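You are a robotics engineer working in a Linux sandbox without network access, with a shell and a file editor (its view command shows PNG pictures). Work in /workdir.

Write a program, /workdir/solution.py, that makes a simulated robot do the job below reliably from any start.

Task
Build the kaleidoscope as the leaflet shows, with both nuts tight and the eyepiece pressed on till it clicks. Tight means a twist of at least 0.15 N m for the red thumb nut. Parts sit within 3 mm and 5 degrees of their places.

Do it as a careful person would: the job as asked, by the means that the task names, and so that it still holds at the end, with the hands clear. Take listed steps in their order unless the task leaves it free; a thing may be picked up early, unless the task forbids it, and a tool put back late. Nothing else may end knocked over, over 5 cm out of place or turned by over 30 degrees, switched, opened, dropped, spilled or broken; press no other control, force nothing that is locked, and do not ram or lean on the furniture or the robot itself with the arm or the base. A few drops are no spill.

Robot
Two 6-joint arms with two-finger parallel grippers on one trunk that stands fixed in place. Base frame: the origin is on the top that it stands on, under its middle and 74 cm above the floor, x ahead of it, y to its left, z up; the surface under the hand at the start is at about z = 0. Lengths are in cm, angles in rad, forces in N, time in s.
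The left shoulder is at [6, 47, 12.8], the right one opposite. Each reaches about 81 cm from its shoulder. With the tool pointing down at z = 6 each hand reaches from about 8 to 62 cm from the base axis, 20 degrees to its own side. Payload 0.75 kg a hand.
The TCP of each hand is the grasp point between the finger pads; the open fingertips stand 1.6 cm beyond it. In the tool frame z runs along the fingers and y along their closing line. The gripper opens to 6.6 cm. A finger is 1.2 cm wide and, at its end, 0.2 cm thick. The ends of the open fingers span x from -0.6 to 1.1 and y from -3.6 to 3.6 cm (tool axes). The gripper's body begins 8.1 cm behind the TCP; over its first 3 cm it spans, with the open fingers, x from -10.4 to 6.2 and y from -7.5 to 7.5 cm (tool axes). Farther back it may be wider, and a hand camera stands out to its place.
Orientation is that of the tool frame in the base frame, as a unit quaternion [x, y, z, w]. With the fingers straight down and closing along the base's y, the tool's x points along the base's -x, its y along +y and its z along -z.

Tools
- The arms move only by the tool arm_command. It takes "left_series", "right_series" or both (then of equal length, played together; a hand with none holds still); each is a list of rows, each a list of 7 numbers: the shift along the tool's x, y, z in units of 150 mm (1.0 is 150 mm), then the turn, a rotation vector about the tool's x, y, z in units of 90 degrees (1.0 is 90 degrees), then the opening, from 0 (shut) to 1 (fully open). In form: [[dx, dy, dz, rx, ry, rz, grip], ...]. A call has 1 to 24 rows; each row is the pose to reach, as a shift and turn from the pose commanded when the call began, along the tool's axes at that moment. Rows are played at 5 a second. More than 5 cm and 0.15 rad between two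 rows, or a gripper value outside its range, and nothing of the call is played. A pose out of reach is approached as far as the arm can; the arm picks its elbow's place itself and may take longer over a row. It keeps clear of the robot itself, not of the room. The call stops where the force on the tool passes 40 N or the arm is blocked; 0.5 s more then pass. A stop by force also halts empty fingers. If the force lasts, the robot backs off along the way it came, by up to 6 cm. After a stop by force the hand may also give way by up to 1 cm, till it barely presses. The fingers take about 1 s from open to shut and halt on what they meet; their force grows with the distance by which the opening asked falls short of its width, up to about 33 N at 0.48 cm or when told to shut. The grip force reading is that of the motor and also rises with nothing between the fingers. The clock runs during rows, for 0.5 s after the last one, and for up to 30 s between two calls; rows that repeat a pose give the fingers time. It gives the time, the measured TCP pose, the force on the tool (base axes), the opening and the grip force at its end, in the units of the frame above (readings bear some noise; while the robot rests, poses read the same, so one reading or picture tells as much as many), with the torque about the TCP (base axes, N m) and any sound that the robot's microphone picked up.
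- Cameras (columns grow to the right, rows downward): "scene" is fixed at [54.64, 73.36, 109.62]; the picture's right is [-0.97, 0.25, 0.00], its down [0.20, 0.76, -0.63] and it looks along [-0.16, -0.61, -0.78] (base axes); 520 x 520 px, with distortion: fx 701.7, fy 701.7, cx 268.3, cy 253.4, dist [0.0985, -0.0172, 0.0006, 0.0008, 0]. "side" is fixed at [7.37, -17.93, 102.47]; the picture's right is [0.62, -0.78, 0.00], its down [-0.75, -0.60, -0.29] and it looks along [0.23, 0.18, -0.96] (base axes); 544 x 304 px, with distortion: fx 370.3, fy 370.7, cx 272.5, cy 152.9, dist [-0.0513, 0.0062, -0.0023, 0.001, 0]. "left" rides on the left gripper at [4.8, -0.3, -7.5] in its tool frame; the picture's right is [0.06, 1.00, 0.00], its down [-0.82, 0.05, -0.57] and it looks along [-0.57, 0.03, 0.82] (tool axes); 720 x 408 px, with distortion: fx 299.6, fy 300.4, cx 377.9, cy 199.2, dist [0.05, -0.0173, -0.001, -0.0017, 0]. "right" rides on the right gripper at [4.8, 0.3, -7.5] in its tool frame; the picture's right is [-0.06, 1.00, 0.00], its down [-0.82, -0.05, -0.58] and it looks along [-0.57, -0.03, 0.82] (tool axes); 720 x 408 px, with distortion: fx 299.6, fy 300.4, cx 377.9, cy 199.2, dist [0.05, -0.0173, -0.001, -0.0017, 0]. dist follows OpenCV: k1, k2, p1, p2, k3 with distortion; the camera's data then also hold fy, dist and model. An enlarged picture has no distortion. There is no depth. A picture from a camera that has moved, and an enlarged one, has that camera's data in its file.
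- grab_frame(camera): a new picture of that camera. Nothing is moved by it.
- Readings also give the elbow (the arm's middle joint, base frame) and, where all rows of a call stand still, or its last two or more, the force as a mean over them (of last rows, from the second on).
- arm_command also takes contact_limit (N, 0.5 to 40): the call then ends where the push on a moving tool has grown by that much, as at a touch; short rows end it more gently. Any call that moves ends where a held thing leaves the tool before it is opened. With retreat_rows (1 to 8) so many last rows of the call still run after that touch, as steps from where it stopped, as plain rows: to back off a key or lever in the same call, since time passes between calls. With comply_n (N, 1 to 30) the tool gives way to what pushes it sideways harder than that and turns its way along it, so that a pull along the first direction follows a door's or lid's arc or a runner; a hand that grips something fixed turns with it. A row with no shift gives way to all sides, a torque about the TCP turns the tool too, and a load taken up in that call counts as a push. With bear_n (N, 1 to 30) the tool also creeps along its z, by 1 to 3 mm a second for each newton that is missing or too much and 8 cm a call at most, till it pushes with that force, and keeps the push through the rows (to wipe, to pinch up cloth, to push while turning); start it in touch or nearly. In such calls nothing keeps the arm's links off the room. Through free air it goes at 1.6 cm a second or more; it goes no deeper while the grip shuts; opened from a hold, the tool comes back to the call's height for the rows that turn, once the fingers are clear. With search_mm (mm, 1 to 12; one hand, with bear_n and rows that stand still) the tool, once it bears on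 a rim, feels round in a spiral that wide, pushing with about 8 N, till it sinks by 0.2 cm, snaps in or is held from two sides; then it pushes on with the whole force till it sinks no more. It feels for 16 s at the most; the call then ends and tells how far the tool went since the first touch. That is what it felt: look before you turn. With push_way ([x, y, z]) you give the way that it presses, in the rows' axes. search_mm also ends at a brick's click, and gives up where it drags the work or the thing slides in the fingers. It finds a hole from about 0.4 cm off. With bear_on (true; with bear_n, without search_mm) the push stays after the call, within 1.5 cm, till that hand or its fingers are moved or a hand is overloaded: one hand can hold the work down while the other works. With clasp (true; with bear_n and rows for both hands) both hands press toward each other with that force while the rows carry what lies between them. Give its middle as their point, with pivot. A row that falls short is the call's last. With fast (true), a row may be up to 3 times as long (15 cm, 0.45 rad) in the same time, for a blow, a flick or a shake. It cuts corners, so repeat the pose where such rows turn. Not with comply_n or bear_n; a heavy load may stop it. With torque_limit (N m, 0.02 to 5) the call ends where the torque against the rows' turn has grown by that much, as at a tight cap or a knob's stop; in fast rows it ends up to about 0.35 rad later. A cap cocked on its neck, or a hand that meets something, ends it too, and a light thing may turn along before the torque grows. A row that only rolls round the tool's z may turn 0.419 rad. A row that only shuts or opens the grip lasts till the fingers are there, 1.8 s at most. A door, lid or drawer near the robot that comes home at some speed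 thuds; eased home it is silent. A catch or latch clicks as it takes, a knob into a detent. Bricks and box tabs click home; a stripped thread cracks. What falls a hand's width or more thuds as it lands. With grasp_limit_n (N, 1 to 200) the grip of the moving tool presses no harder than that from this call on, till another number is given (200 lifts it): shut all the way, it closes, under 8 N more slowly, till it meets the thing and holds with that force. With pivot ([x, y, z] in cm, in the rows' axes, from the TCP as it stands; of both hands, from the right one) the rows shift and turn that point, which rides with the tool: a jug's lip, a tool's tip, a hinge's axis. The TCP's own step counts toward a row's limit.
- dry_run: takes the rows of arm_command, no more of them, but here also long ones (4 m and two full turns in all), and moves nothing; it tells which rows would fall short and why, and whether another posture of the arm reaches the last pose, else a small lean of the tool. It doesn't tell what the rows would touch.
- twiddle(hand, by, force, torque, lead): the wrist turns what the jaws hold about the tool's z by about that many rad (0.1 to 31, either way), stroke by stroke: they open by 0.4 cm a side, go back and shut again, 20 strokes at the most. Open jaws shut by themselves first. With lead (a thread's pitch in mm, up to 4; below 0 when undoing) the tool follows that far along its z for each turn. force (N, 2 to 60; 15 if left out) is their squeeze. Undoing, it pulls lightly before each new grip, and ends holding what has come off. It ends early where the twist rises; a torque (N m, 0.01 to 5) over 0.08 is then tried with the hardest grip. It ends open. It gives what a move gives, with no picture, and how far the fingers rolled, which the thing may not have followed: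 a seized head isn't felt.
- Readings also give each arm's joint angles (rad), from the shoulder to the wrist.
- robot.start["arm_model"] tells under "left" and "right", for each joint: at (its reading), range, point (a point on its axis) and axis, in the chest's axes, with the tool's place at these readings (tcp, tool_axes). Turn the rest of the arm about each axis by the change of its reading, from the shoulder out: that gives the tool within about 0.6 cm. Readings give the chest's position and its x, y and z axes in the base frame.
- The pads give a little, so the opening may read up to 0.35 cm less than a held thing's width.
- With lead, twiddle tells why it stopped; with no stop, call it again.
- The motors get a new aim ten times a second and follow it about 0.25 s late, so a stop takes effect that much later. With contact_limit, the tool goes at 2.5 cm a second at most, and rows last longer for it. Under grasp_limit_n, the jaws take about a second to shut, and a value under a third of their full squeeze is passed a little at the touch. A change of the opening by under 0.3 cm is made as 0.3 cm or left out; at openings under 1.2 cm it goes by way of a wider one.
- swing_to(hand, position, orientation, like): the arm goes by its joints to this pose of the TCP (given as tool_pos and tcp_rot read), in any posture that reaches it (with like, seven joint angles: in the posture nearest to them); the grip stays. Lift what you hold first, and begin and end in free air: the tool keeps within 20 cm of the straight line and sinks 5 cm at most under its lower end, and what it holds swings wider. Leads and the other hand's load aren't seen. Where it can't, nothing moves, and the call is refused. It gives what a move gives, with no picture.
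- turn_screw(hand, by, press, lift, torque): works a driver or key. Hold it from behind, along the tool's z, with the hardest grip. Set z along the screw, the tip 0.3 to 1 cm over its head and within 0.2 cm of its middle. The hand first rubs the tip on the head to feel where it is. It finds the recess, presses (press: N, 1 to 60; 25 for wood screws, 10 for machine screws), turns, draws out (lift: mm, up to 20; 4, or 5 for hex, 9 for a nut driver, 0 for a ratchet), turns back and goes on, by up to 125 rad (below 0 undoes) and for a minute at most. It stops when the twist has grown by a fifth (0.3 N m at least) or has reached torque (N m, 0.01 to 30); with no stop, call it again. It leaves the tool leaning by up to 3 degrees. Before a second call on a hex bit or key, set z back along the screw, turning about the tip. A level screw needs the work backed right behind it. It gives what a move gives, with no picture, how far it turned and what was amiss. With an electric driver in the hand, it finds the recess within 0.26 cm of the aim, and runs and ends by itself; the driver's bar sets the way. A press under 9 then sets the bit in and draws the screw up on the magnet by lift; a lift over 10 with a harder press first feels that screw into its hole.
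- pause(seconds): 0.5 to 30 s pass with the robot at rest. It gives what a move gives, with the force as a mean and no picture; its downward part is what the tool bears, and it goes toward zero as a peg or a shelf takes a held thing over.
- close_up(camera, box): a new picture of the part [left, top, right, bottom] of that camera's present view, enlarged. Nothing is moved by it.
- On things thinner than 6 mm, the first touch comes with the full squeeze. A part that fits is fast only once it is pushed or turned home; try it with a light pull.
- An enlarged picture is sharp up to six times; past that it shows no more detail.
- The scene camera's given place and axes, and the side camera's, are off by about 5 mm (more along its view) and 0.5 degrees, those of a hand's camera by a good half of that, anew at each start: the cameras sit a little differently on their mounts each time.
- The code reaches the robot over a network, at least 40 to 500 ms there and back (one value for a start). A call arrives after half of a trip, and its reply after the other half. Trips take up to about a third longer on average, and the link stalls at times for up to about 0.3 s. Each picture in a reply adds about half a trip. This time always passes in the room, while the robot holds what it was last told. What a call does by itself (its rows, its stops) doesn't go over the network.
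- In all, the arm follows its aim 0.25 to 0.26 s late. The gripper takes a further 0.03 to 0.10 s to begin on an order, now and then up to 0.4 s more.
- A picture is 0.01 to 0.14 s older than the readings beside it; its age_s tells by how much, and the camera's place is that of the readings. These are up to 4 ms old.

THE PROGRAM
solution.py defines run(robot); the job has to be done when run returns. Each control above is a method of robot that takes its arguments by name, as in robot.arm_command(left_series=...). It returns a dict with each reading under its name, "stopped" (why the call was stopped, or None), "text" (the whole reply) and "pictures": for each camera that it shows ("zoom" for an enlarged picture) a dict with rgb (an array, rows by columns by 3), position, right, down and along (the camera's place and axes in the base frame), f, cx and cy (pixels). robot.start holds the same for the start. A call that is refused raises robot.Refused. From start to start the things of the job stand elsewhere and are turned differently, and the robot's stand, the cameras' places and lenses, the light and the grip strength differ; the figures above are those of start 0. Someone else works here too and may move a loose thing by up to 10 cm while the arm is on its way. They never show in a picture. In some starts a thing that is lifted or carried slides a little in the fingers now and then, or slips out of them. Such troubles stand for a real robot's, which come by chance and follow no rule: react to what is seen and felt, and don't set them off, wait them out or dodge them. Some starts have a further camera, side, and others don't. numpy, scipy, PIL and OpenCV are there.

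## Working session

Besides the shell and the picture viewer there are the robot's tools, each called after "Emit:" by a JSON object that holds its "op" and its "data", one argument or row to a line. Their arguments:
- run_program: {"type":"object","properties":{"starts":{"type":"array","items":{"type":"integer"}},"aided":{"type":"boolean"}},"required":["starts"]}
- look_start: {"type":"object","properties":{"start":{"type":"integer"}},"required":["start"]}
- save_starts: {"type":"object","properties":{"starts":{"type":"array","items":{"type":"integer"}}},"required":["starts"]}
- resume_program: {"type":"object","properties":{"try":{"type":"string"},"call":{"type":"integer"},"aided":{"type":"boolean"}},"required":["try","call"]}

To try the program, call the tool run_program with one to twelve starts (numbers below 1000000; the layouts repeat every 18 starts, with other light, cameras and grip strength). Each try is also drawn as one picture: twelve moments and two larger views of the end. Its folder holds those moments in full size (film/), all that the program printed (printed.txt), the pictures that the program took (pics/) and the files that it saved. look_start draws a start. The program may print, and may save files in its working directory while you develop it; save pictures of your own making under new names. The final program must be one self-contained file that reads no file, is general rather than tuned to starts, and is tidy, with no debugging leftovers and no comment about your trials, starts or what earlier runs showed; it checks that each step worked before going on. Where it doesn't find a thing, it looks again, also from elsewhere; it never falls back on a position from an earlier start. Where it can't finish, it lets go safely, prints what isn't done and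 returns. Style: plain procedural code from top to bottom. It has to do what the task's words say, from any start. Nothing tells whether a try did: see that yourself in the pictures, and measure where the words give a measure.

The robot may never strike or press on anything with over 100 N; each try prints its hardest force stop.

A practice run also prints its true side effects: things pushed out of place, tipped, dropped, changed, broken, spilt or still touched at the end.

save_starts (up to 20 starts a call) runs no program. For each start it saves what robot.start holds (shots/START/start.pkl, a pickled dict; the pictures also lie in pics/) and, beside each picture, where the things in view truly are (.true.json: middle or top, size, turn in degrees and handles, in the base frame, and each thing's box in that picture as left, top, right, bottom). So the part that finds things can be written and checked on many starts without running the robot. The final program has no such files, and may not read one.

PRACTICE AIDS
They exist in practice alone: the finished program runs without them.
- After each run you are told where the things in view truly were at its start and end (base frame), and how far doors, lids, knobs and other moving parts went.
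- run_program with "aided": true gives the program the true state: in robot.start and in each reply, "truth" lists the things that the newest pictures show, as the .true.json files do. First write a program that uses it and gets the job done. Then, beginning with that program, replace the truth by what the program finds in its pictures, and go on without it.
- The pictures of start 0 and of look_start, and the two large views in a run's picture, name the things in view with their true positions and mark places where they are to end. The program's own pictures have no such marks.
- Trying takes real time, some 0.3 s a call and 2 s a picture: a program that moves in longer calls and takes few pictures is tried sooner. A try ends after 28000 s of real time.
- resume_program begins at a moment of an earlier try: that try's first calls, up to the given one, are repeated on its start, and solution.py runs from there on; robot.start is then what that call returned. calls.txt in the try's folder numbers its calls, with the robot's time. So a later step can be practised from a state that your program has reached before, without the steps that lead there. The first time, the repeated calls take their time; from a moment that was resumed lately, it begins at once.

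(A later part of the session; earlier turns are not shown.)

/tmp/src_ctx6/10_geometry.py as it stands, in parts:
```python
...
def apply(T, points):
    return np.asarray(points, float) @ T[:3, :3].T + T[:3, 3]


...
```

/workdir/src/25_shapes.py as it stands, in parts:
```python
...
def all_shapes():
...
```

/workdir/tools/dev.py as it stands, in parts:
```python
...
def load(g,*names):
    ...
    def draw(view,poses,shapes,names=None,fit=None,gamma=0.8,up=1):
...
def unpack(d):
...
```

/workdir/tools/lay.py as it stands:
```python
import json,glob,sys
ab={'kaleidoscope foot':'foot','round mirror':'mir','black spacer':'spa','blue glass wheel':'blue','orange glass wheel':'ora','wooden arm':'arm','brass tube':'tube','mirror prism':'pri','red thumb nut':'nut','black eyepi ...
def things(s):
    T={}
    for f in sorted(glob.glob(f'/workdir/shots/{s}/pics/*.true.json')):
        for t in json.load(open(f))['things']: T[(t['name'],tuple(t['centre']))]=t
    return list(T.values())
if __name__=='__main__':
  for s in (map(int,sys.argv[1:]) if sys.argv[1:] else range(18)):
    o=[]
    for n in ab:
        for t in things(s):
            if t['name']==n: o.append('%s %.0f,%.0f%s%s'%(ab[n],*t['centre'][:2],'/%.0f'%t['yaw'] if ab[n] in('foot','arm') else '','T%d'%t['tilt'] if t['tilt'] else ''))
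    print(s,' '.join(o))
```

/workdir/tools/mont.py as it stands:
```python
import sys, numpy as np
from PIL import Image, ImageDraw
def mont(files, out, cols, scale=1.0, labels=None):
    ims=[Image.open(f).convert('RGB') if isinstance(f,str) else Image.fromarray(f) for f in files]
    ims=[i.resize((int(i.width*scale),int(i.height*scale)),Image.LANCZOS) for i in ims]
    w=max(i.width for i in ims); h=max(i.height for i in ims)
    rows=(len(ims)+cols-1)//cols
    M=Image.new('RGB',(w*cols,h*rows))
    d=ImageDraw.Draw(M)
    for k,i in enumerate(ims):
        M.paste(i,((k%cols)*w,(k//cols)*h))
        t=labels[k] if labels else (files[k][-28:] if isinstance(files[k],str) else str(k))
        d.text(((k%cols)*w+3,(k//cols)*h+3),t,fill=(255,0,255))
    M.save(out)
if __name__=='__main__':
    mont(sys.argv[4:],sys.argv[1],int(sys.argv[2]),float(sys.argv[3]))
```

```bash
cd /workdir && cat src/62_survey.py exp/h3.py tools/x.sh tools/ev.sh
```

```text
# ---------------------------------------------------------------- looking round

MIDDLE, TABLE = np.array([30.0, -5.0, 0.0]), (38, 60)


def clear_the_view(job, attempt):
    """Takes the hands up and aside, differently at each attempt, and measures where their cameras sit."""
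    for hand, arm in job.arms.items():
        regain_command(job, hand)
        side, arm.opening = np.sign(arm.shoulder[1]), FULL_GAP
        goal = frame(tool_turn(-side * (1 - 0.15 * attempt)), [27 - 4 * attempt, (40 - 8 * attempt) * side, 27 + 3 * attempt])
        follow(job, hand, joint_line(arm.joints, readings_for(arm, goal)))
        fit_mount(job, hand)


def viewpoints(job, hand, targets, margin):
    """Free postures from which the hand's camera looks at one of the targets."""
    arm, tree, rng, found = job.arms[hand], obstacles(job, hand), job.rng, []
    for _ in range(2500):
        T = looking_pose(job, hand, rng.choice(targets), rng.uniform(-np.pi, np.pi), rng.uniform(20, 80) * DEG,
                         rng.uniform(24, 34), rng.normal(0, 0.25))
        q = joints_for(arm, T)
        if T[2, 3] > 18 and abs(T[1, 3]) < 55 and abs(q[5]) < 2.6 and strain(arm, q) < 1.6 and room_at(job, hand, tree, q, margin, HIGH) >= margin:
            found.append(q)
            if len(found) == 70:
                break
    return found


def calibrate_arms(job):
    """Each hand looks at the foot from the postures that tell most about its joints' errors. Tells whether the sightings agree."""
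    records, expected = [], job.poses["foot"]
    for hand, arm in job.arms.items():
        choice = viewpoints(job, hand, [apply(job.poses["foot"], UP * 4)], 5)
        for _ in range(min(11, len(choice))):
            normal, misfits = calibrate(job, records, expected)
            while max(misfits, default=0) > 4.5:
                records.pop(misfits.argmax())
                normal, misfits = calibrate(job, records, expected)
            count = sum(record[0] == hand for record in records)
            if count >= 5:
                break
            spread = np.linalg.inv(normal)
            gains = [np.linalg.slogdet(POSE_NOISE + slopes @ spread @ slopes.T)[1] - 0.5 * np.abs(q - arm.joints).max()
                     for q in choice for slopes in [calibration_slopes(job, hand, q)]]
            if travel(job, hand, true_pose(arm, choice.pop(int(np.argmax(gains)))), 4):
                records += filter(None, [foot_record(job, hand, 4.0 if count < 2 else 1.5)])
        stand_by(job, [hand])
    misfits = calibrate(job, records, expected)[1]
    return all(sum(record[0] == hand for record in records) >= 4 for hand in HANDS) and misfits.max() < 6


def still_view(job, camera, points=None, margin=0.0):
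    """A picture, whole or of these points, that is placed in the base frame and stays of use after the hand has moved on."""
    view = full_view(job, camera) if points is None else close_view(job, camera, points, margin)
    view.holder, view.mount = "base", job.poses[camera] @ view.mount
    view.free = 1 - cv2.dilate(covered(view, view.blockers), np.ones((9, 9))).astype(np.float32)
    balance(job, view, points is None)
    return view


def sighting_gain(job, hand, q, cells):
    """What a picture from this posture would tell about the place of a thing in each cell."""
    arm, neighbour = job.arms[hand], job.arms[other(hand)]
    camera = true_pose(arm, q) @ job.mounts[hand]
    x, y, z = apply(inv(camera), cells).T
    bodies = arm_bodies(arm, q, FULL_GAP)[:1] + arm_bodies(neighbour, neighbour.joints, neighbour.gap)[:2]
    bodies += [(job.shapes[name], job.poses[name]) for name in job.poses if name in job.shapes]
    seen = (np.abs(x) < z) & (np.abs(y) < 0.58 * z) & ~hidden(cells, camera[:3, 3], bodies)
    rays = unit(cells - camera[:3, 3])
    return (np.eye(3) - rays[:, :, None] * rays[:, None]) * (seen * (30 / np.maximum(z, 20)) ** 2)[:, None, None]


def look_round(job, cells, count, closely=None):
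    """Pictures from every camera, and from the count postures of the free hands that show most of the cells.

    They are whole pictures, or enlarged ones of the points given as closely.
    """
    hands, options = [hand for hand in HANDS if not job.arms[hand].load], []
    stand_by(job)
    for hand in hands:
        options += [(hand, q, sighting_gain(job, hand, q, cells)) for q in viewpoints(job, hand, cells, 3)]
    views = [still_view(job, camera, closely) for camera in job.mounts if closely is None or in_view(job, camera, closely.mean(0))]
    known, chosen = 0.15 * np.eye(3) + sum(sighting_gain(job, hand, job.arms[hand].joints, cells) for hand in HANDS), []
    for _ in range(min(count, len(options))):
        chosen.append(options.pop(int(np.argmax([np.linalg.slogdet(known + gain)[1].sum() for _, _, gain in options]))))
        known = known + chosen[-1][2]
    for hand in hands:
        arm, postures = job.arms[hand], [q for h, q, _ in chosen if h == hand]
        while postures:
            postures.sort(key=lambda q: -len(joint_line(arm.joints, q)))
            if travel(job, hand, true_pose(arm, postures.pop()), 2.5):
                views.append(still_view(job, hand, closely))
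        stand_by(job, [hand])
    return views


def cells_round(job, around, radius):
    """Points over the table, within radius of a point, that a hand can reach."""
    cells = np.array(list(product(np.arange(2, 68, 4.0), np.arange(-66, 56, 4.0), [2.0])))
    reach = np.array([np.linalg.norm((cells - arm.shoulder)[:, :2], axis=1) for arm in job.arms.values()]).min(0)
    cells = cells[(reach > 12) & (reach < 70)]
    distances = np.linalg.norm((cells - around)[:, :2], axis=1)
    return cells[distances < radius + distances.min()]


def find_station(job):
    """Finds the board and the foot, in the first of the cameras that shows both clearly."""
    for attempt in range(3):
        clear_the_view(job, attempt)
        for camera in sorted(job.mounts, key=lambda c: c in HANDS):
            views = [still_view(job, camera)]
            if find_fixture(job, views, "foot") and find_fixture(job, views, "board"):
                return True
            for name in ("foot", "board", "leaflet"):
                job.poses.pop(name, None)
    return False


def aim_camera(job, view):
    """Corrects a fixed camera's pose, and that of its still view, by the foot, the board and the leaflet."""
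    loose = SimpleNamespace(**{**vars(view), "holder": view.camera, "mount": np.eye(4)})
    poses, given = dict(job.poses), job.poses[view.camera]
    poses[view.camera] = shifted(given, -best_shift(loose, "foot", poses, job.shapes, 4)[0])
    sightings = [(loose, name) for name in ("foot", "board", "leaflet")]
    fit = adjust(poses, job.shapes, sightings, [tie(view.camera, "base", given, 0.6, [0.6, 0.6, 1])], 0.5)
    if match(fit, "foot")[0] > SEEN:
        view.mount = job.poses[view.camera] = fit.poses[view.camera]


def survey(job):
    """Finds the board and the foot, measures the arms against them, and gives pictures of the whole table."""
    for _ in range(3):
        if find_station(job) and calibrate_arms(job):
            views = look_round(job, cells_round(job, MIDDLE, 70), 8)
            if find_fixture(job, [view for view in views if view.camera in HANDS], "board"):
                for view in views:
                    if view.camera not in HANDS:
                        aim_camera(job, view)
                return views
    return None


def find_at(job, name, places):
    """Looks closely at the first of these places, one by one, till the part is clearly seen at one of them."""
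    for T in places[:5]:
        middle = middle_of(job, name, T)
        radius = np.linalg.norm(apply(T, job.shapes[name].cloud) - middle, axis=1).max() + 0.3
        cube = box_corners([-1] * 3, [1] * 3)
        T, score = best_pose(job, look_round(job, middle + 0.7 * cube, 2, middle + radius * cube), name, T)
        if score > CLEAR:
            job.poses[name] = T @ frame(turn_y(np.pi), UP * 1.8) if name == "spacer" and T[2, 2] < 0 else T
            return True
    return False


def search_for(job, name):
    """Looks for a part in its seat, round the place where it was last, all over the table and on top of other things."""
    last = job.last_seen.get(name, MIDDLE) * [1, 1, 0]
    if PARTS[name].host in ("foot", *job.seats) and size((last - seat_of(job, name)[:3, 3])[:2]) < 2:
        if find_at(job, name, [seat_of(job, name)]):
            return True
    for middle, half, count, lifts in ((last, (16, 16), 3, (0, 2.6)), (MIDDLE, TABLE, 8, (0,)),
                                       (last, (16, 16), 4, (0, 1.4, 2.6, 5, 7, 10.6)), (MIDDLE, TABLE, 8, (0, 1.4))):
        views = look_round(job, cells_round(job, middle, max(half)), count)
        if find_at(job, name, likely_places(job, views, name, grid(middle, half, 0.5), lifts)):
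            return True
    return False


def find_foot_again(job):
    return any(find_fixture(job, look_round(job, cells_round(job, job.poses["foot"][:3, 3], 12), count), "foot") for count in (2, 5))


# ======== dev harness
import pickle, time, os
np.set_printoptions(precision=2,suppress=True,linewidth=200)
TRUE={'spacer':'black spacer','mirror':'round mirror','blue wheel':'blue glass wheel','orange wheel':'orange glass wheel','arm':'wooden arm','tube':'brass tube','prism':'mirror prism','axle nut':'red thumb nut','post nut':'red thumb nut','eyepiece':'black eyepiece'}
DEV=SimpleNamespace(t=0,n=0,job=None,fits=0,verbose=True,truth=None,depth=0,save=True)
class Count:
    def __init__(s,r): s.r=r; s.start=r.start; s.Refused=r.Refused; DEV.truth=r.start.get('truth')
    def __getattr__(s,k):
        f=getattr(s.r,k)
        def g(**kw):
            DEV.n+=1; r=f(**kw); DEV.last=r; DEV.t=r.get('t',DEV.t)
            if r.get('truth'): DEV.truth=r['truth']
            ex=[l for l in r['text'].split('\n') if l and not l.startswith(('left','right','chest','t:','truth','stops so far'))] if k not in('grab_frame','close_up') else []
            if ex: say('   !',k,ex)
            return r
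        return g
def say(*a):
    with open('log.txt','a') as f: print('%4.0f #%d'%(DEV.t,DEV.n),' '*DEV.depth,*a,file=f)
def pack(v):
    v=SimpleNamespace(**{**vars(v),'blockers':[(SimpleNamespace(solids=s.solids,balls=s.balls),T) for s,T in v.blockers]})
    d=dict(v.__dict__); d['gain']=getattr(v,'gain',np.ones(3)); d['image']=cv2.imencode('.jpg',np.clip(v.image/d['gain']+.5,0,255).astype(np.uint8),[cv2.IMWRITE_JPEG_QUALITY,95,cv2.IMWRITE_JPEG_SAMPLING_FACTOR,cv2.IMWRITE_JPEG_SAMPLING_FACTOR_444])[1]
    return {k:x for k,x in d.items() if k in('image','f','centre','width','height','holder','mount','blockers','camera','gain')}
def store(tag,**d):
    DEV.fits+=1
    if DEV.save: pickle.dump(d,open('d%03d_%s.pkl'%(DEV.fits,tag.replace(' ','_')),'wb'))
    return DEV.fits
def truth_now(job,name):
    for c in ('scene','side'):
        if c in job.mounts and DEV.truth:
            r=job.robot.grab_frame(camera=c); L=[t for t in r.get('truth',[]) if t['name']==TRUE.get(name,'kaleidoscope '+name)]
            if L:
                t=min(L,key=lambda t:size(np.array(t['centre'])-job.poses[name][:3,3]) if name in job.poses else 0); return t['centre'],t['yaw'],t['tilt'],t['foot_top_z']
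def brief(x):
    if isinstance(x,dict) and 'text' in x: return 'stop' if x['stopped'] else 'ok'
    if isinstance(x,dict): return {k:round(float(v),2) for k,v in x.items()}
    if isinstance(x,SimpleNamespace) and hasattr(x,'hand'): return '%s lean %.0f cost %.1f open %.1f place %s'%(x.hand,np.arccos(np.clip(-x.grip[2,2],-1,1))/DEG,x.cost,x.opening,None if x.place is None else (x.place[:3,3],round(lean_of(x.place)/DEG)))
    if isinstance(x,list) and len(x)>6: return len(x)
    if isinstance(x,np.ndarray) and x.shape==(4,4): return x[:3,3]
    if isinstance(x,list) and x and not isinstance(x[0],str): return len(x)
    return x if not callable(x) else ''
def trace(*names,only_false=False):
    for n in names:
        def w(f,n=n):
            def g(job,*a,**k):
                DEV.depth+=1; t=time.process_time()
                try: r=f(job,*a,**k)
                finally: DEV.depth-=1
                if not only_false or not r: say(n,*[brief(x) for x in a],'->',brief(r),'cpu %.1f'%(time.process_time()-t))
                return r
            return g
        if n in globals(): globals()[n]=w(globals()[n])
def state(job,h):
    r=DEV.last; return 'F %s T %s gap %s'%(r.get(h+'_contact_force'),r.get(h+'_ft_torque'),r.get(h+'_finger_gap'))
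_adjust=adjust
def adjust(poses,shapes,sightings,ties,slack=.25):
    fit=_adjust(poses,shapes,sightings,ties,slack)
    if getattr(DEV,'insight',0) and not getattr(DEV,'inrel',0): DEV.fit=(poses,sightings,ties,fit); DEV.full=getattr(DEV,"full",0)+1
    return fit
_sight=sight
def sight(job,hand,names,*a,**k):
    before=dict(job.poses); DEV.full=0; DEV.insight=1; m=_sight(job,hand,names,*a,**k); DEV.insight=0; poses,si,ties,fit=DEV.fit; V=list({id(v):v for v,_ in si}.values())
    n=store('sight_'+names[-1],views=[pack(v) for v in V],before=before,start=poses,after=fit.poses,names=list(m),ties=ties,matches=m)
    o=[]
    for x in m:
        e=pose_error(inv(before[x])@fit.poses[x]); o.append('%s %.2f/%.0f mm%s deg%s'%(x,m[x],match(fit,x)[1],((fit.poses[x][:3,3]-before[x][:3,3])*10).round(1),(e[:3]/DEG).round(1)))
    say(' sight d%d'%n,hand,len(V),'ALT' if DEV.full>1 else '',' | '.join(o)); return m
_glide=glide
def glide(job,hand,goal,stride=1.5,**k):
    r=_glide(job,hand,goal,stride,**k)
    if stride==.8: L=job.arms[hand].load; say('  glide err mm',((job.poses[hand][:3,3]-goal[:3,3])*10).round(1),'over seat %.2f'%height_over_seat(job,L) if L else '',state(job,hand))
    return r
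_settle=settle
def settle(job,hand,goal,*a,**k):
    n=DEV.n; r=_settle(job,hand,goal,*a,**k); say('  settle',r,DEV.n-n,((job.poses[hand][:3,3]-goal[:3,3])*10).round(1)); return r
_roll=roll
def roll(job,hand,angle,*a,**k):
    t=DEV.t; q=job.arms[hand].joints[5]; p=job.poses[hand][:3,3]; r=_roll(job,hand,angle,*a,**k)
    if 0<angle<.1: say('  wring went %.1f'%((job.arms[hand].joints[5]-q)/DEG),state(job,hand),'nut',[t and t[1] for t in [truth_now(job,n) for n in ('axle nut' if 'arm' not in job.seats else 'post nut','foot')]])
    elif angle>0: say('  roll %.2f went %.2f in %.1fs'%(angle,job.arms[hand].joints[5]-q,DEV.t-t),((job.poses[hand][:3,3]-p)*10).round(1),state(job,hand))
    return r
_seated=is_seated
def is_seated(job,hand,name):
    r=_seated(job,hand,name); off=inv(seat_of(job,name))@job.poses[name] if name in job.poses else np.eye(4); say('is_seated',name,r,off[:3,3],'lean %.1f'%(lean_of(off)/DEG),'truth',truth_now(job,name),'foot',truth_now(job,'foot')); return r
_best_pose=best_pose
def best_pose(job,views,name,T):
    r=_best_pose(job,views,name,T); say('  best_pose',name,'%.2f'%r[1],middle_of(job,name,r[0]),'lean %.0f'%(lean_of(r[0])/DEG)); return r
_follow=follow
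def follow(job,hand,path,push=(0,0,0)):
    r=_follow(job,hand,path,push)
    if size(push)>5: say('  push %.0f'%size(push),job.poses[hand][:3,3],state(job,hand))
    return r
_lose=lose
def lose(job,name):
    say('LOSE',name,job.poses[name][:3,3],'truth',truth_now(job,name)); _lose(job,name)
_new_job=new_job
def new_job(robot): DEV.job=_new_job(Count(robot)); return DEV.job
_balance=balance
def balance(job,view,*a):
    _balance(job,view,*a); view.gain=FELT_LEVEL/job.greys.get(view.camera,np.full(3,FELT_LEVEL))
_look=look_round
def look_round(job,*a,**k):
    V=_look(job,*a,**k); say('look_round d%d'%store('round',views=[pack(v) for v in V],poses=dict(job.poses),seats=dict(job.seats),truth=job.robot.start.get('truth'),now=DEV.truth),len(V)); return V
trace('mount_part','plan_move','pick_up','put_down','insert','screw_down','calibrate_arms','search_for','set_aside','press_on','find_foot_again','find_station','find_fixture','do_step')
trace('travel',only_false=True)
def variant():
    for k in range(99):
        try: os.mkdir('/tmp/var/%d'%k); print('VARIANT',k); return k
        except FileExistsError: pass
_rel=best_relative
def best_relative(*a):
    DEV.inrel=1; r=_rel(*a); DEV.inrel=0; return r
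_sits=sits_right
def sits_right(job,name,held=False):
    r=_sits(job,name,held)
    if held: off=inv(seat_of(job,name))@job.poses[name]; h=np.array([PARTS[name].hold_x,0,PARTS[name].holds[0]]); say('  held_in',name,r,apply(off,h)-h,'lean %.1f'%(lean_of(off)/DEG))
    return r
trace('step_aside','way_as_held',only_false=True)
trace('wring')
#!/bin/bash
cd /workdir; cat src/*.py "$@" > solution.py; python3 -m py_compile solution.py && echo built $(wc -l < solution.py)
#!/bin/bash
# events of a run: failures, losses, stops, sounds
for d in /workdir/runs/$1*; do echo "== $(basename $d) $(tail -1 $d/printed.txt)"; grep -E "LOSE|-> False|-> None cpu.*plan|plan_move.*-> None|is_seated.*False|heard|stopped|search_for|set_aside|ALT" $d/log.txt | grep -v "torque grew\|sank and bears\|heard: snap\|plan_move [a-z ]* True" | sed 's/foot [0-9.]*\/[0-9]* mm[^|]*|//; s/ foot (\[.*//; s/ cpu.*//; s/  */ /g; s/the commanded pose is now the measured one//; s/arm_command//' | cut -c1-${3:-150} | head -${2:-12}; done
```

```bash
cd /workdir && grep -n "post nut" runs/021_start9/log.txt | head -5; awk 'NR>=1' runs/021_start9/log.txt | sed -n '/plan_move post nut/,$p' | cut -c1-220 | awk '!seen[$0]++' | sed 's/ cpu.*//' | uniq | head -50
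```

```text
18: 302 #129    best_pose post nut 0.80 [16.63 -3.1   1.38] lean 28
167: 998 #506    plan_move post nut -> right lean 0 cost 2.1 open 4.1 place None cpu 0.4
168:1005 #509      sight d48 right 1  post nut 0.69/13 mm[-1.   2.1 -0.9] deg[ 4.4 -5.3 -9.7]
170:1013 #514    pick_up post nut right lean 0 cost 2.1 open 4.1 place None -> True cpu 0.1
172:1013 #514    insert right post nut -> False cpu 0.2
 998 #506    plan_move post nut -> right lean 0 cost 2.1 open 4.1 place None
1005 #509      sight d48 right 1  post nut 0.69/13 mm[-1.   2.1 -0.9] deg[ 4.4 -5.3 -9.7]
1010 #512       settle True 2 [ 1.  -0.1  0.9]
1013 #514    pick_up post nut right lean 0 cost 2.1 open 4.1 place None -> True
1013 #514     travel right [31.4  -4.66 16.6 ] -> False
1013 #514    insert right post nut -> False
1013 #514      travel right [14.14 -5.52  4.8 ] -> False
1013 #514     put_down right post nut [14. -6.  0.] 4.1 -> None
1013 #514      travel right [14.14  4.48  4.8 ] -> False
1013 #514     put_down right post nut [14.  4.  0.] 4.1 -> None
1013 #514     way_as_held right [10. 14.  0.] 3.5 -> None
1013 #514      travel right [ 10.01 -15.5    4.8 ] -> False
1013 #514     put_down right post nut [ 10. -16.   0.] 4.1 -> None
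1013 #514      travel right [ 22.26 -15.57   5.8 ] -> False
1013 #514     put_down right post nut [ 22. -16.   1.] 4.1 -> None
1013 #514     way_as_held right [13.1 -6.   1.2] 3.5 -> None
1013 #514     way_as_held right [13.36 -6.64  1.2 ] 3.5 -> None
1013 #514     way_as_held right [14.  -6.9  1.2] 3.5 -> None
1013 #514     way_as_held right [14.64 -6.64  1.2 ] 3.5 -> None
1013 #514     way_as_held right [14.9 -6.   1.2] 3.5 -> None
1013 #514     way_as_held right [14.64 -5.36  1.2 ] 3.5 -> None
1013 #514     way_as_held right [14.  -5.1  1.2] 3.5 -> None
1013 #514     way_as_held right [13.36 -5.36  1.2 ] 3.5 -> None
1013 #514     way_as_held right [13.1  4.   1.2] 3.5 -> None
1013 #514     way_as_held right [13.36  3.36  1.2 ] 3.5 -> None
1013 #514     way_as_held right [14.   3.1  1.2] 3.5 -> None
1013 #514     way_as_held right [14.64  3.36  1.2 ] 3.5 -> None
1013 #514     way_as_held right [14.9  4.   1.2] 3.5 -> None
1013 #514     way_as_held right [14.64  4.64  1.2 ] 3.5 -> None
1013 #514     way_as_held right [14.   4.9  1.2] 3.5 -> None
1013 #514     way_as_held right [13.36  4.64  1.2 ] 3.5 -> None
1013 #514     way_as_held right [ 9.1 14.   1.2] 3.5 -> None
1013 #514     way_as_held right [ 9.36 13.36  1.2 ] 3.5 -> None
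1013 #514     way_as_held right [10.  13.1  1.2] 3.5 -> None
1013 #514     way_as_held right [10.64 13.36  1.2 ] 3.5 -> None
1013 #514     way_as_held right [10.9 14.   1.2] 3.5 -> None
1013 #514     way_as_held right [10.64 14.64  1.2 ] 3.5 -> None
1013 #514     way_as_held right [10.  14.9  1.2] 3.5 -> None
1013 #514     way_as_held right [ 9.36 14.64  1.2 ] 3.5 -> None
1013 #514     way_as_held right [14.  -6.   1.8] 3.5 -> None
1013 #514     way_as_held right [14.   4.   1.8] 3.5 -> None
1013 #514     way_as_held right [10.  14.   1.8] 3.5 -> None
1013 #514     way_as_held right [ 10.  -16.    1.8] 3.5 -> None
1013 #514     way_as_held right [ 22.  -16.    2.8] 3.5 -> None
1018 #517     LOSE post nut [16.93 -2.64  3.83] truth ([16.4, -6.2, 1.2], 130.0, 90, [-0.1, 2.5])
1018 #517    set_aside right post nut -> None
1018 #517     travel right [ 25.43 -27.61  27.17] -> False
1029 #524     travel right [  9.14 -14.54  18.37] 2.5 -> False
1029 #524     travel right [22.03 -9.   17.99] 2.5 -> False
1029 #524     travel right [ 25.43 -27.61  27.17] -> False
```

```bash
cd /workdir && sed -n '/plan_move [a-z]* nut/,$p' runs/021_start3/log.txt | cut -c1-220 | sed 's/ cpu.*//' | grep -v "look_round" | head -90
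```

```text
 600 #331    plan_move axle nut -> right lean 15 cost 1.6 open 4.1 place None
 607 #334      sight d31 right 1  axle nut 0.75/13 mm[-0.8 -0.4 -1. ] deg[-0.5 -0.6 -0.1]
 609 #335       settle True 0 [ 0.4 -0.2  1.5]
 612 #337    pick_up axle nut right lean 15 cost 1.6 open 4.1 place None -> True
 618 #342      sight d32 right 3  foot 0.86/208 mm[-0.3  0.2 -0.4] deg[ 0.1  0.2 -0.1] | axle nut 0.81/33 mm[ 0.5  0.5 -1.4] deg[0.4 0.8 0.1]
 625 #348       settle True 5 [-0.2 -0.5 -1.9]
 626 #349       glide err mm [-0.   0.2  3.6] over seat 0.63 F [-1.5, -1.1, 12.3] T [-0.26, 0.19, 0.02] gap 2.28
 631 #353      sight d33 right 3  foot 0.88/191 mm[ 0.2 -0.2  0.1] deg[ 0. -0. -0.] | axle nut 0.78/35 mm[ 0.3 -0.6 -0.2] deg[-0.  -0.7 -0. ]
 631 #353       held_in axle nut True [0.01 0.02 0.6 ] lean 0.6
 636 #355    insert right axle nut -> True
 636 #357     sight d34 right 2  foot 0.88/100 mm[-0.2 -0.2  0.6] deg[-0.1 -0.1 -0.1] | axle nut 0.80/28 mm[-0.1 -0.3  0.5] deg[-0.1 -0.6 -0.1]
 636 #359    is_seated axle nut True [ 0.01 -0.01  0.6 ] lean 0.6 truth ([36.0, -5.6, 11.0], -152.0, 0, [10.1, 11.8]) foot ([36.0, -9.6, 6.8], -90.0, 0, [1.0, 12.5])
 636 #359   mount_part axle nut -> True
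 652 #366     sight d35 right 2  foot 0.88/115 mm[ 0.2  0.9 -0.1] deg[-0.2 -0.   0. ] | axle nut 0.78/25 mm[ 0.6  1.3 -0.1] deg[-0.3  1.   0. ]
 658 #371      settle True 4 [-0.3 -0.5 -0.3]
 664 #374      roll 5.60 went 5.59 in 3.5s [-0.  -0.1 -1. ] F [2.8, 3.1, 6.9] T [-0.08, 0.17, 0.04] gap 2.31
 668 #378     sight d36 right 2  foot 0.88/94 mm[ 0.2 -0.1 -0.5] deg[ 0.1 -0.1  0.2] | axle nut 0.82/19 mm[ 0.5  0.  -1. ] deg[ 0.4 -0.5  0.2]
 671 #380      settle True 1 [-0.5 -0.4  0.2]
 677 #383      roll 5.60 went 5.59 in 3.4s [-0.  -0.4 -0.7] F [-2.6, -3.7, 1.8] T [0.1, 0.03, 0.03] gap 2.25
 681 #387     sight d37 right 2  foot 0.89/96 mm[-0.3 -0.1  0.3] deg[ 0.   0.1 -0. ] | axle nut 0.81/18 mm[-0.4 -0.2 -1. ] deg[ 0.2  0.1 -0. ]
 683 #388      settle True 0 [0.4 0.3 0.9]
 687 #390      roll 5.60 went 5.59 in 3.4s [-1.2 -0.2 -0.7] F [1.8, 2.2, -1.9] T [-0.05, 0.05, 0.01] gap 2.25
 692 #394     sight d38 right 2  foot 0.87/98 mm[-0.8 -0.2  0.2] deg[-0.1 -0.1  0.4] | axle nut 0.82/19 mm[-1.   0.  -0.3] deg[-0.2  0.6  0.4]
 696 #397      settle True 2 [-0.1  0.2  0.8]
 700 #399      roll 5.60 went 5.59 in 3.5s [-0.1 -0.2 -0.9] F [-1.9, -0.2, 0.2] T [-0.02, -0.1, 0.01] gap 2.31
 705 #403     sight d39 right 2  foot 0.89/96 mm[ 0.   0.1 -0.3] deg[0.1 0.  0. ] | axle nut 0.80/18 mm[-0.  -0.1 -1.1] deg[ 0.1 -0.4  0. ]
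 706 #404      settle True 0 [0.4 0.1 1.3]
 711 #406      roll 5.60 went 5.59 in 3.4s [-0.2  0.  -0.8] F [2.5, 2.3, -0.3] T [-0.13, 0.06, 0.03] gap 2.25
 716 #410     sight d40 right 2  foot 0.88/95 mm[ 0.3 -0.1 -0.2] deg[-0.   0.1  0. ] | axle nut 0.81/19 mm[ 0.3  0.1 -1.2] deg[ 0.3 -0.   0. ]
 718 #412      settle True 1 [-0.1  0.4  1. ]
 723 #414      roll 5.60 went 5.60 in 3.5s [-0.1 -0.2 -0.7] F [-4.0, -4.8, -0.4] T [0.06, -0.17, 0.01] gap 2.25
 727 #418     sight d41 right 2  foot 0.88/95 mm[ 0.  -0.   0.2] deg[0.1 0.1 0. ] | axle nut 0.82/18 mm[-0.1 -0.1 -0.6] deg[-0.5 -0.6  0. ]
 729 #419      settle True 0 [-0.1  0.5  0.3]
 733 #421       ! arm_command ['stopped in row 13 (right hand): the torque grew by the amount asked; the commanded pose is now the measured one']
 733 #421      roll 5.60 went 4.59 in 3.3s [-4.   4.2 -0.7] F [-0.6, 2.5, 1.4] T [0.21, -0.06, -0.25] gap 1.98
 737 #425     sight d42 right 2  foot 0.87/94 mm[-0.6 -1.9  0.5] deg[-0.  -0.1 -1. ] | axle nut 0.76/20 mm[ 0.4 -2.4 -0.6] deg[ 0.3  0.5 -1. ]
 744 #431      settle True 5 [-0.4  0.1  1.6]
 746 #433       push 6 [35.76 -6.13 11.54] F [-0.6, -0.4, 5.1] T [0.2, -0.13, -0.09] gap 2.28
 747 #436       wring went 1.1 F [0.1, 1.4, 6.1] T [0.2, -0.03, 0.18] gap 2.28 nut [-150.0, -91.0]
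 748 #439       wring went 2.4 F [1.2, 0.5, 6.2] T [0.09, 0.0, 0.19] gap 2.28 nut [-152.0, -91.0]
 750 #442       wring went 3.4 F [0.0, 0.8, 4.8] T [0.13, 0.02, 0.23] gap 2.28 nut [-152.0, -91.0]
 751 #445       wring went 3.6 F [1.7, 2.0, 3.8] T [-0.11, 0.06, 0.08] gap 2.25 nut [-152.0, -91.0]
 753 #448       wring went 2.1 F [0.8, -0.2, 5.1] T [0.12, -0.02, 0.19] gap 2.25 nut [-152.0, -91.0]
 754 #451       wring went 2.4 F [2.8, 5.4, 8.0] T [-0.02, 0.07, 0.27] gap 2.25 nut [-152.0, -91.0]
 754 #451    wring right -> True
 757 #455     sight d43 right 2  foot 0.83/137 mm[ 0.3 -0.4 -0.5] deg[-0.1 -0.2 -0.2] | axle nut 0.79/29 mm[-0.1 -0.4 -0.2] deg[-0.1 -0.7 -0.2]
 757 #457    is_seated axle nut True [0.02 0.   0.04] lean 0.4 truth ([36.0, -5.9, 10.4], -152.0, 0, [9.5, 11.2]) foot ([35.9, -9.9, 6.8], -91.0, 0, [1.0, 12.5])
 757 #457   screw_down axle nut -> True
 757 #457  do_step axle nut -> True
 768 #461    plan_move arm -> right lean 0 cost 2.3 open 6.6 place None
 777 #464      sight d44 right 1  arm 0.85/48 mm[-0.6 -0.6 -1.4] deg[ 0.1  0.4 -0. ]
 783 #469       settle True 4 [0.2 0.5 0.1]
 786 #471    pick_up arm right lean 0 cost 2.3 open 6.6 place None -> True
 799 #477      sight d45 right 3  foot 0.84/220 mm[-0.6 -0.3 -0. ] deg[ 0.2 -0.2  0.1] | arm 0.85/142 mm[-0.2 -0.9  0.1] deg[-0.2 -0.5 -0.3]
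 804 #481       settle True 3 [ 0.5 -0.  -0.4]
 805 #482       glide err mm [-0.4 -0.2  0.2] over seat 0.65 F [1.3, 1.8, 2.6] T [-0.08, 0.11, 0.03] gap 5.1
 807 #483       glide err mm [-0.3 -0.   2.6] over seat 0.07 F [-0.2, -0.7, 11.3] T [-0.19, 0.27, 0.02] gap 5.1
 811 #487      sight d46 right 3  foot 0.83/183 mm[0.4 0.3 0.3] deg[-0.1  0.3 -0. ] | arm 0.83/139 mm[ 0.6 -0.5 -0.2] deg[ 0.4 -0.   0.1]
 811 #487       held_in arm True [ 0.02 -0.02  0.04] lean 0.6
 814 #489    insert right arm -> True
 814 #491     sight d47 right 2  foot 0.85/114 mm[-0.1 -0.2  0.1] deg[-0.  0.  0.] | arm 0.84/102 mm[-0.3 -0.3  0.4] deg[ 0.1 -0.  -0.1]
 814 #493    is_seated arm True [ 0.01 -0.02  0.03] lean 0.1 truth ([35.8, -13.1, 10.9], -91.0, 0, [10.2, 11.6]) foot ([35.9, -9.9, 6.8], -91.0, 0, [1.0, 12.5])
 814 #493   mount_part arm -> True
 814 #493  do_step arm -> True
 822 #495     plan_move post nut True -> right lean 0 cost 7.4 open 3.2 place (array([14., -6.,  0.]), 0)
 822 #495    plan_move post nut -> right lean 0 cost 7.4 open 3.2 place (array([14., -6.,  0.]), 0)
 827 #497      sight d48 right 1  post nut 0.83/14 mm[-0.2 -1.1  0. ] deg[-0.7 -0.8  0. ]
 834 #503       settle False 5 [ 0.3 -0.2  3.4]
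 837 #506     LOSE post nut [ 44.3  -34.64   1.25] truth ([44.6, -34.2, 1.9], -148.0, 0, [1.0, 2.8])
 837 #506    pick_up post nut right lean 0 cost 7.4 open 3.2 place (array([14., -6.,  0.]), 0) -> False
 885 #532       best_pose post nut 0.83 [ 44.31 -34.53   2.11] lean 0
 885 #532    search_for post nut -> True
 885 #532     plan_move post nut True -> right lean 0 cost 7.7 open 3.2 place (array([14., -6.,  0.]), 0)
 885 #532    plan_move post nut -> right lean 0 cost 7.7 open 3.2 place (array([14., -6.,  0.]), 0)
 892 #534      sight d51 right 1  post nut 0.82/14 mm[ 0.  -1.  -0.1] deg[-0.3 -0.3  0. ]
 900 #540       settle False 5 [-0.6 -0.   4.2]
 902 #543     LOSE post nut [ 44.31 -34.63   1.2 ] truth ([44.6, -34.2, 1.9], -148.0, 0, [1.0, 2.8])
 902 #543    pick_up post nut right lean 0 cost 7.7 open 3.2 place (array([14., -6.,  0.]), 0) -> False
 955 #570       best_pose post nut 0.83 [ 44.33 -34.55   2.19] lean 0
 955 #570    search_for post nut -> True
 955 #570     plan_move post nut True -> right lean 0 cost 7.8 open 3.2 place (array([14.,  4.,  0.]), 0)
 955 #570    plan_move post nut -> right lean 0 cost 7.8 open 3.2 place (array([14.,  4.,  0.]), 0)
 962 #572      sight d54 right 1  post nut 0.84/13 mm[ 0.  -0.8 -0.5] deg[-0.  -0.3  0. ]
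 969 #578       settle False 5 [3.2 1.4 3.3]
 972 #581     LOSE post nut [ 44.33 -34.64   1.24] truth ([44.6, -34.2, 1.9], -148.0, 0, [1.0, 2.8])
 972 #581    pick_up post nut right lean 0 cost 7.8 open 3.2 place (array([14.,  4.,  0.]), 0) -> False
1021 #607       best_pose post nut 0.82 [ 44.33 -34.52   2.15] lean 0
1021 #607    search_for post nut -> True
1021 #607     plan_move post nut True -> right lean 0 cost 7.7 open 3.2 place (array([14., -6.,  0.]), 0)
1021 #607    plan_move post nut -> right lean 0 cost 7.7 open 3.2 place (array([14., -6.,  0.]), 0)
```

```bash
cd /workdir && sed -n '/plan_move post nut/,$p' runs/021_start3/log.txt | cut -c1-200 | sed 's/ cpu.*//' | grep -v "look_round\|best_pose\|search_for\|plan_move post nut True\|pick_up" | tail -n +14| head -60; ls runs/021_start3/ | head -80 | tr '\n' ' '; cat tools/sv2.py
```

```text
1028 #609      sight d57 right 1  post nut 0.84/14 mm[ 0.1 -1.1 -0.2] deg[-0.4 -0.5  0. ]
1030 #610        ! arm_command ['stopped in row 4 (right hand): the force on the tool passed its limit at 42 N (the readings are from after the stop); the commanded pose is now the measured one']
1033 #613     LOSE post nut [ 44.33 -34.62   1.23] truth ([44.6, -34.2, 1.9], -149.0, 0, [1.0, 2.8])
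1086 #639    plan_move post nut -> right lean 0 cost 8.0 open 3.2 place (array([14., -6.,  0.]), 0)
1092 #641      sight d60 right 1  post nut 0.83/11 mm[ 0.1 -0.8 -0.6] deg[ 0.1 -0.1 -0. ]
1100 #647       settle False 5 [2.  0.6 4.1]
1102 #650     LOSE post nut [ 44.33 -34.61   1.21] truth ([44.6, -34.2, 1.9], -149.0, 0, [1.0, 2.8])
1141 #674    plan_move post nut -> right lean 0 cost 8.3 open 3.2 place (array([14., -6.,  0.]), 0)
1148 #676      sight d63 right 1  post nut 0.83/13 mm[ 0.  -0.9 -0.1] deg[-0.4 -0.5  0. ]
1155 #682       settle False 5 [-2.9 -0.8  3. ]
1158 #685     LOSE post nut [ 44.32 -34.62   1.28] truth ([44.6, -34.2, 1.9], -148.0, 0, [1.0, 2.8])
1207 #710    plan_move post nut -> right lean 0 cost 8.1 open 3.2 place (array([14., -6.,  0.]), 0)
1214 #712      sight d66 right 1  post nut 0.83/11 mm[-0.1 -1.  -0.5] deg[ 0.2  0.3 -0. ]
1220 #718       settle False 5 [3.2 1.5 4. ]
1223 #721     LOSE post nut [ 44.35 -34.61   1.18] truth ([44.6, -34.2, 1.9], -149.0, 0, [1.0, 2.8])
1273 #747    plan_move post nut -> right lean 0 cost 8.4 open 3.2 place (array([14., -6.,  0.]), 0)
1284 #750      sight d69 right 1  post nut 0.80/12 mm[ 0.2  0.1 -0.7] deg[-0.1 -0.1 -0. ]
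1286 #751        ! arm_command ['stopped in row 4 (right hand): the force on the tool passed its limit at 47 N (the readings are from after the stop); the commanded pose is now the measured one']
1289 #754     LOSE post nut [ 44.39 -34.51   1.17] truth ([44.6, -34.2, 1.9], -149.0, 0, [1.0, 2.8])
1340 #781    plan_move post nut -> right lean 0 cost 8.8 open 3.2 place (array([14., -6.,  0.]), 0)
1346 #783      sight d72 right 1  post nut 0.84/13 mm[-0.  -1.  -0.2] deg[-0.2 -0.6  0. ]
1353 #789       settle False 5 [0.4 0.6 3.7]
1356 #792     LOSE post nut [ 44.37 -34.62   1.24] truth ([44.6, -34.2, 1.9], -149.0, 0, [1.0, 2.8])
1406 #818    plan_move post nut -> right lean 0 cost 8.8 open 3.2 place (array([14.,  4.,  0.]), 0)
1412 #820      sight d75 right 1  post nut 0.82/13 mm[ 0.4 -0.8 -0.7] deg[-0.2 -0.4  0. ]
1419 #826       settle False 5 [ 0.1 -1.2  3.7]
1422 #829     LOSE post nut [ 44.41 -34.61   1.23] truth ([44.6, -34.2, 1.9], -149.0, 0, [1.0, 2.8])
1462 #852    plan_move post nut -> right lean 0 cost 9.2 open 3.2 place (array([14., -6.,  0.]), 0)
1469 #854      sight d78 right 1  post nut 0.82/14 mm[-0.7 -1.1  0.1] deg[-0.5  0.1 -0. ]
1476 #860       settle False 5 [2.9 3.2 3.1]
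1479 #863     LOSE post nut [ 44.34 -34.63   1.28] truth ([44.6, -34.2, 1.9], -149.0, 0, [1.0, 2.8])
1536 #891    plan_move post nut -> right lean 0 cost 8.6 open 3.2 place (array([14., -6.,  0.]), 0)
1548 #894      sight d81 right 1  post nut 0.81/11 mm[ 0.8  0.  -1.2] deg[ 0.3 -0.9  0.1]
1550 #895        ! arm_command ['stopped in row 4 (right hand): the force on the tool passed its limit at 48 N (the readings are from after the stop); the commanded pose is now the measured one']
1554 #898     LOSE post nut [ 44.46 -34.51   1.17] truth ([44.6, -34.2, 1.9], -149.0, 0, [1.0, 2.8])
1554 #898   mount_part post nut -> False
1554 #898  do_step post nut -> False
calls.txt d001_round.pkl d002_round.pkl d003_round.pkl d004_round.pkl d005_round.pkl d006_round.pkl d007_round.pkl d008_round.pkl d009_round.pkl d010_round.pkl d011_round.pkl d012_sight_spacer.pkl d013_sight_spacer.pkl d014_sight_spacer.pkl d015_sight_spacer.pkl d016_sight_mirror.pkl d017_sight_mirror.pkl d018_sight_mirror.pkl d019_sight_mirror.pkl d020_sight_blue_wheel.pkl d021_round.pkl d022_round.pkl d023_sight_blue_wheel.pkl d024_sight_blue_wheel.pkl d025_sight_blue_wheel.pkl d026_sight_blue_wheel.pkl d027_sight_orange_wheel.pkl d028_sight_orange_wheel.pkl d029_sight_orange_wheel.pkl d030_sight_orange_wheel.pkl d031_sight_axle_nut.pkl d032_sight_axle_nut.pkl d033_sight_axle_nut.pkl d034_sight_axle_nut.pkl d035_sight_axle_nut.pkl d036_sight_axle_nut.pkl d037_sight_axle_nut.pkl d038_sight_axle_nut.pkl d039_sight_axle_nut.pkl d040_sight_axle_nut.pkl d041_sight_axle_nut.pkl d042_sight_axle_nut.pkl d043_sight_axle_nut.pkl d044_sight_arm.pkl d045_sight_arm.pkl d046_sight_arm.pkl d047_sight_arm.pkl d048_sight_post_nut.pkl d049_round.pkl d050_round.pkl d051_sight_post_nut.pkl d052_round.pkl d053_round.pkl d054_sight_post_nut.pkl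 d055_round.pkl d056_round.pkl d057_sight_post_nut.pkl d058_round.pkl d059_round.pkl d060_sight_post_nut.pkl d061_round.pkl d062_round.pkl d063_sight_post_nut.pkl d064_round.pkl d065_round.pkl d066_sight_post_nut.pkl d067_round.pkl d068_round.pkl d069_sight_post_nut.pkl d070_round.pkl d071_round.pkl d072_sight_post_nut.pkl d073_round.pkl d074_round.pkl d075_sight_post_nut.pkl d076_round.pkl d077_round.pkl d078_sight_post_nut.pkl d079_round.pkl from dev import *
load(globals(),'00','10','20','25','30','40','45','50')
shapes=all_shapes(); ims=[]
for a in sys.argv[1:]:
    run,n,ks=a.split(':'); d=pickle.load(open(glob.glob('/workdir/runs/%s/d%03d_*'%(run,int(n)))[0],'rb'))
    for k in ks:
        v=unpack(d['views'][int(k)]); P=d.get('after',d.get('poses')); im=draw(v,P,shapes,d.get('names',[]))
        cv2.putText(im,'%s %s %s'%(run[9:],n,v.holder),(4,16),0,.6,(255,255,0),2); ims.append(im)
mont(ims,'/workdir/view/sv.png',2,1)
```

```bash
cd /workdir && cat > /tmp/a.py <<'E'
from dev import *
load(globals(),'00','10','20','25','30','40','45','50')
shapes=all_shapes(); ims=[]
for n,k in ((48,0),(50,-1),(50,-2),(57,0)):
    d=pickle.load(open(glob.glob('/workdir/runs/021_start3/d%03d_*'%n)[0],'rb'))
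    v=unpack(d['views'][k]); P=d.get('after',d.get('poses'))
    im=draw(v,P,shapes,['board']+(['post nut'] if 'post nut' in P else []))
    ims.append(im)
    print(P['board'][:3,3], apply(P['board'],[-3.5,-24.5,0]), P.get('post nut',np.eye(4))[:3,3])
mont(ims,'/workdir/view/sv.png',2,1)
E
./py /tmp/a.py
```

```text
[ 47.511 -10.007   0.   ] [ 43.745 -34.467   0.   ] [ 44.296 -34.642   1.252]
[ 47.511 -10.007   0.   ] [ 43.745 -34.467   0.   ] [0. 0. 0.]
[ 47.511 -10.007   0.   ] [ 43.745 -34.467   0.   ] [0. 0. 0.]
[ 47.511 -10.007   0.   ] [ 43.745 -34.467   0.   ] [ 44.335 -34.623   1.234]
```

View /workdir/view/sv.png

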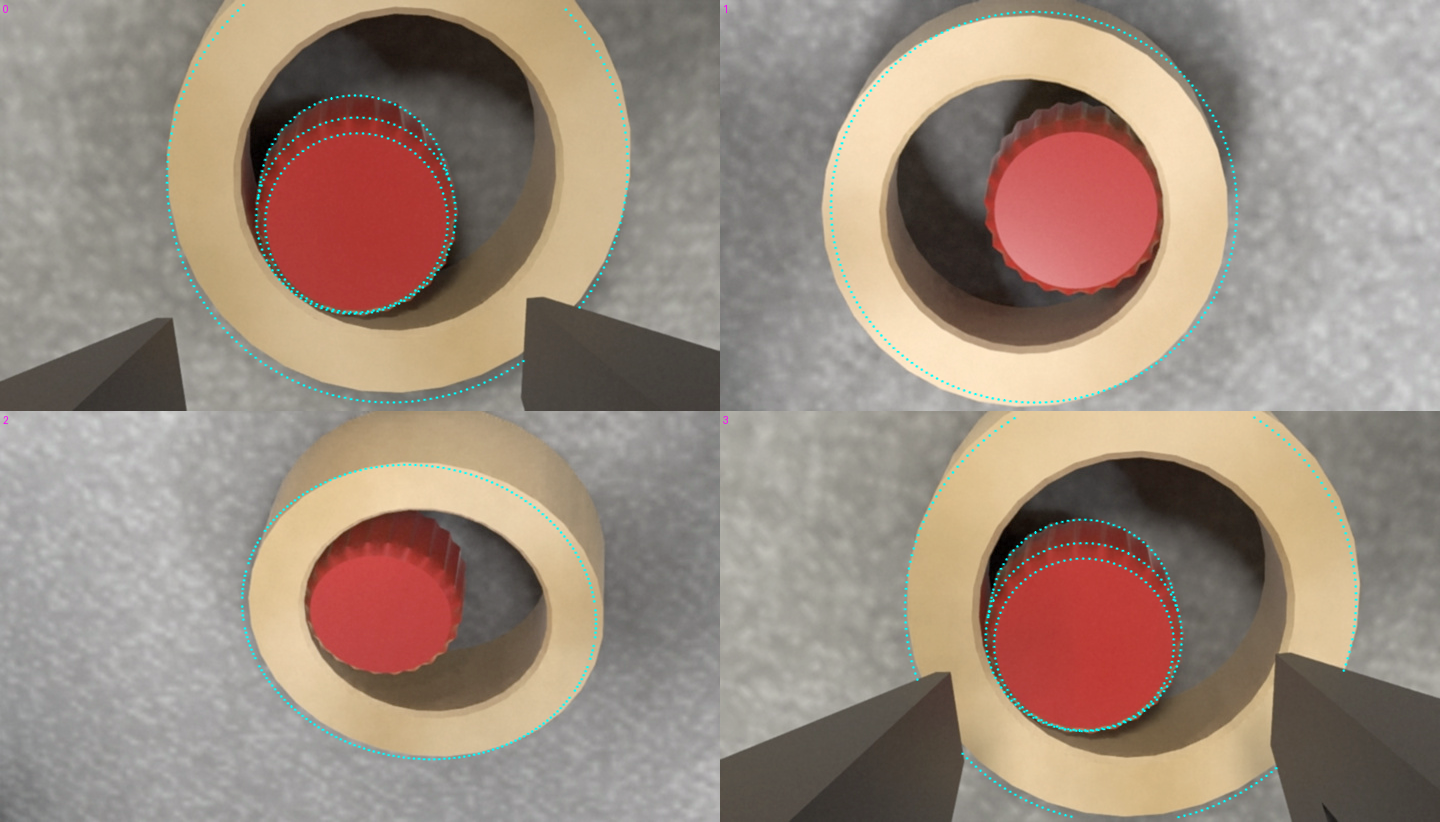

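```bash
cd /workdir && cat tools/p1.py | head -40; sed -n 512,516p runs/021_start9/calls.txt | cut -c1-300; ls runs/021_start9/ runs/021_start13/film | grep -v pkl | tr '\n' ' '; ls runs/021_start9/pics | tail -3
```

```text
from dev import *
from lay import things
load(globals(),'00','10','20','25','30','40','45','50','55','60','62','70')
TRUE={'spacer':'black spacer','mirror':'round mirror','blue wheel':'blue glass wheel','orange wheel':'orange glass wheel','arm':'wooden arm','tube':'brass tube','prism':'mirror prism','axle nut':'red thumb nut','post nut':'red thumb nut','eyepiece':'black eyepiece'}
def fake(k):
    s=pickle.load(open(f'shots/{k}/start.pkl','rb')); th=things(k)
    job=SimpleNamespace(arms={h:new_arm(s,h) for h in HANDS},poses={'base':np.eye(4)},shapes=all_shapes(),seats={},clicked=False,mounts={},failures=0,rng=np.random.default_rng(0))
    take_readings(job,s)
    g=lambda n:[t for t in th if n in t['name']]
    b=g('board')[0]; job.poses['board']=job.poses['leaflet']=frame(turn_z((b['yaw']+90)*DEG),[*b['centre'][:2],0]); f=g('foot')[0]; job.poses['foot']=frame(turn_z(f['yaw']*DEG),[*f['centre'][:2],1])
    for n,tn in TRUE.items():
        t=g(tn)[n=='post nut']; H=job.shapes[n].cloud[:,2].max()
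        job.poses[n]=frame(turn_z(t['yaw']*DEG)@turn_y(t['tilt']*DEG),t['centre'])@frame(None,[0,0,-H/2])
    for h,arm in job.arms.items():
        job.mounts[h]=arm.read_mount; T=looking_pose(job,h,job.poses['foot'][:3,3]+UP*7,(-80 if h=='left' else 80)*DEG,33*DEG,44); set_reading(job,h,T)
    return job
if __name__=='__main__':
  for k in map(int,sys.argv[1:]):
    job=fake(k); o=[]; t0=time.time()
    for n in PARTS:
        s=n+':'
        for hop in range(4):
            m=plan_move(job,n)
            if m is None: s+=' NONE'; break
            s+=' %s%.0f(%.1f)%s'%(m.hand[0],np.arccos(np.clip(-m.grip[2,2],-1,1))/DEG,m.cost,'' if m.place is None else '>%d,%d/%d'%(*m.place[:2,3],lean_of(m.place)/DEG))
            if m.place is None: break
            job.poses[n]=m.place
        job.poses[n]=seat_of(job,n); o.append(s)
    print(k,'%.0fs'%(time.time()-t0),'; '.join(o),flush=True)
512 1010.0 s arm_command
513 1011.4 s arm_command
514 1013.4 s arm_command
515 1015.8 s arm_command
516 1017.7 s arm_command
runs/021_start13/film: 00_0s.png 01_264s.png 02_752s.png 03_762s.png 04_869s.png 05_1036s.png 06_1129s.png 07_1276s.png 08_1429s.png 09_1569s.png 10_1766s.png 11_1823s.png  runs/021_start9/: calls.txt film film.png log.txt pics printed.txt solution.py 686_zoom.png
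687_scene.json
687_scene.png
```

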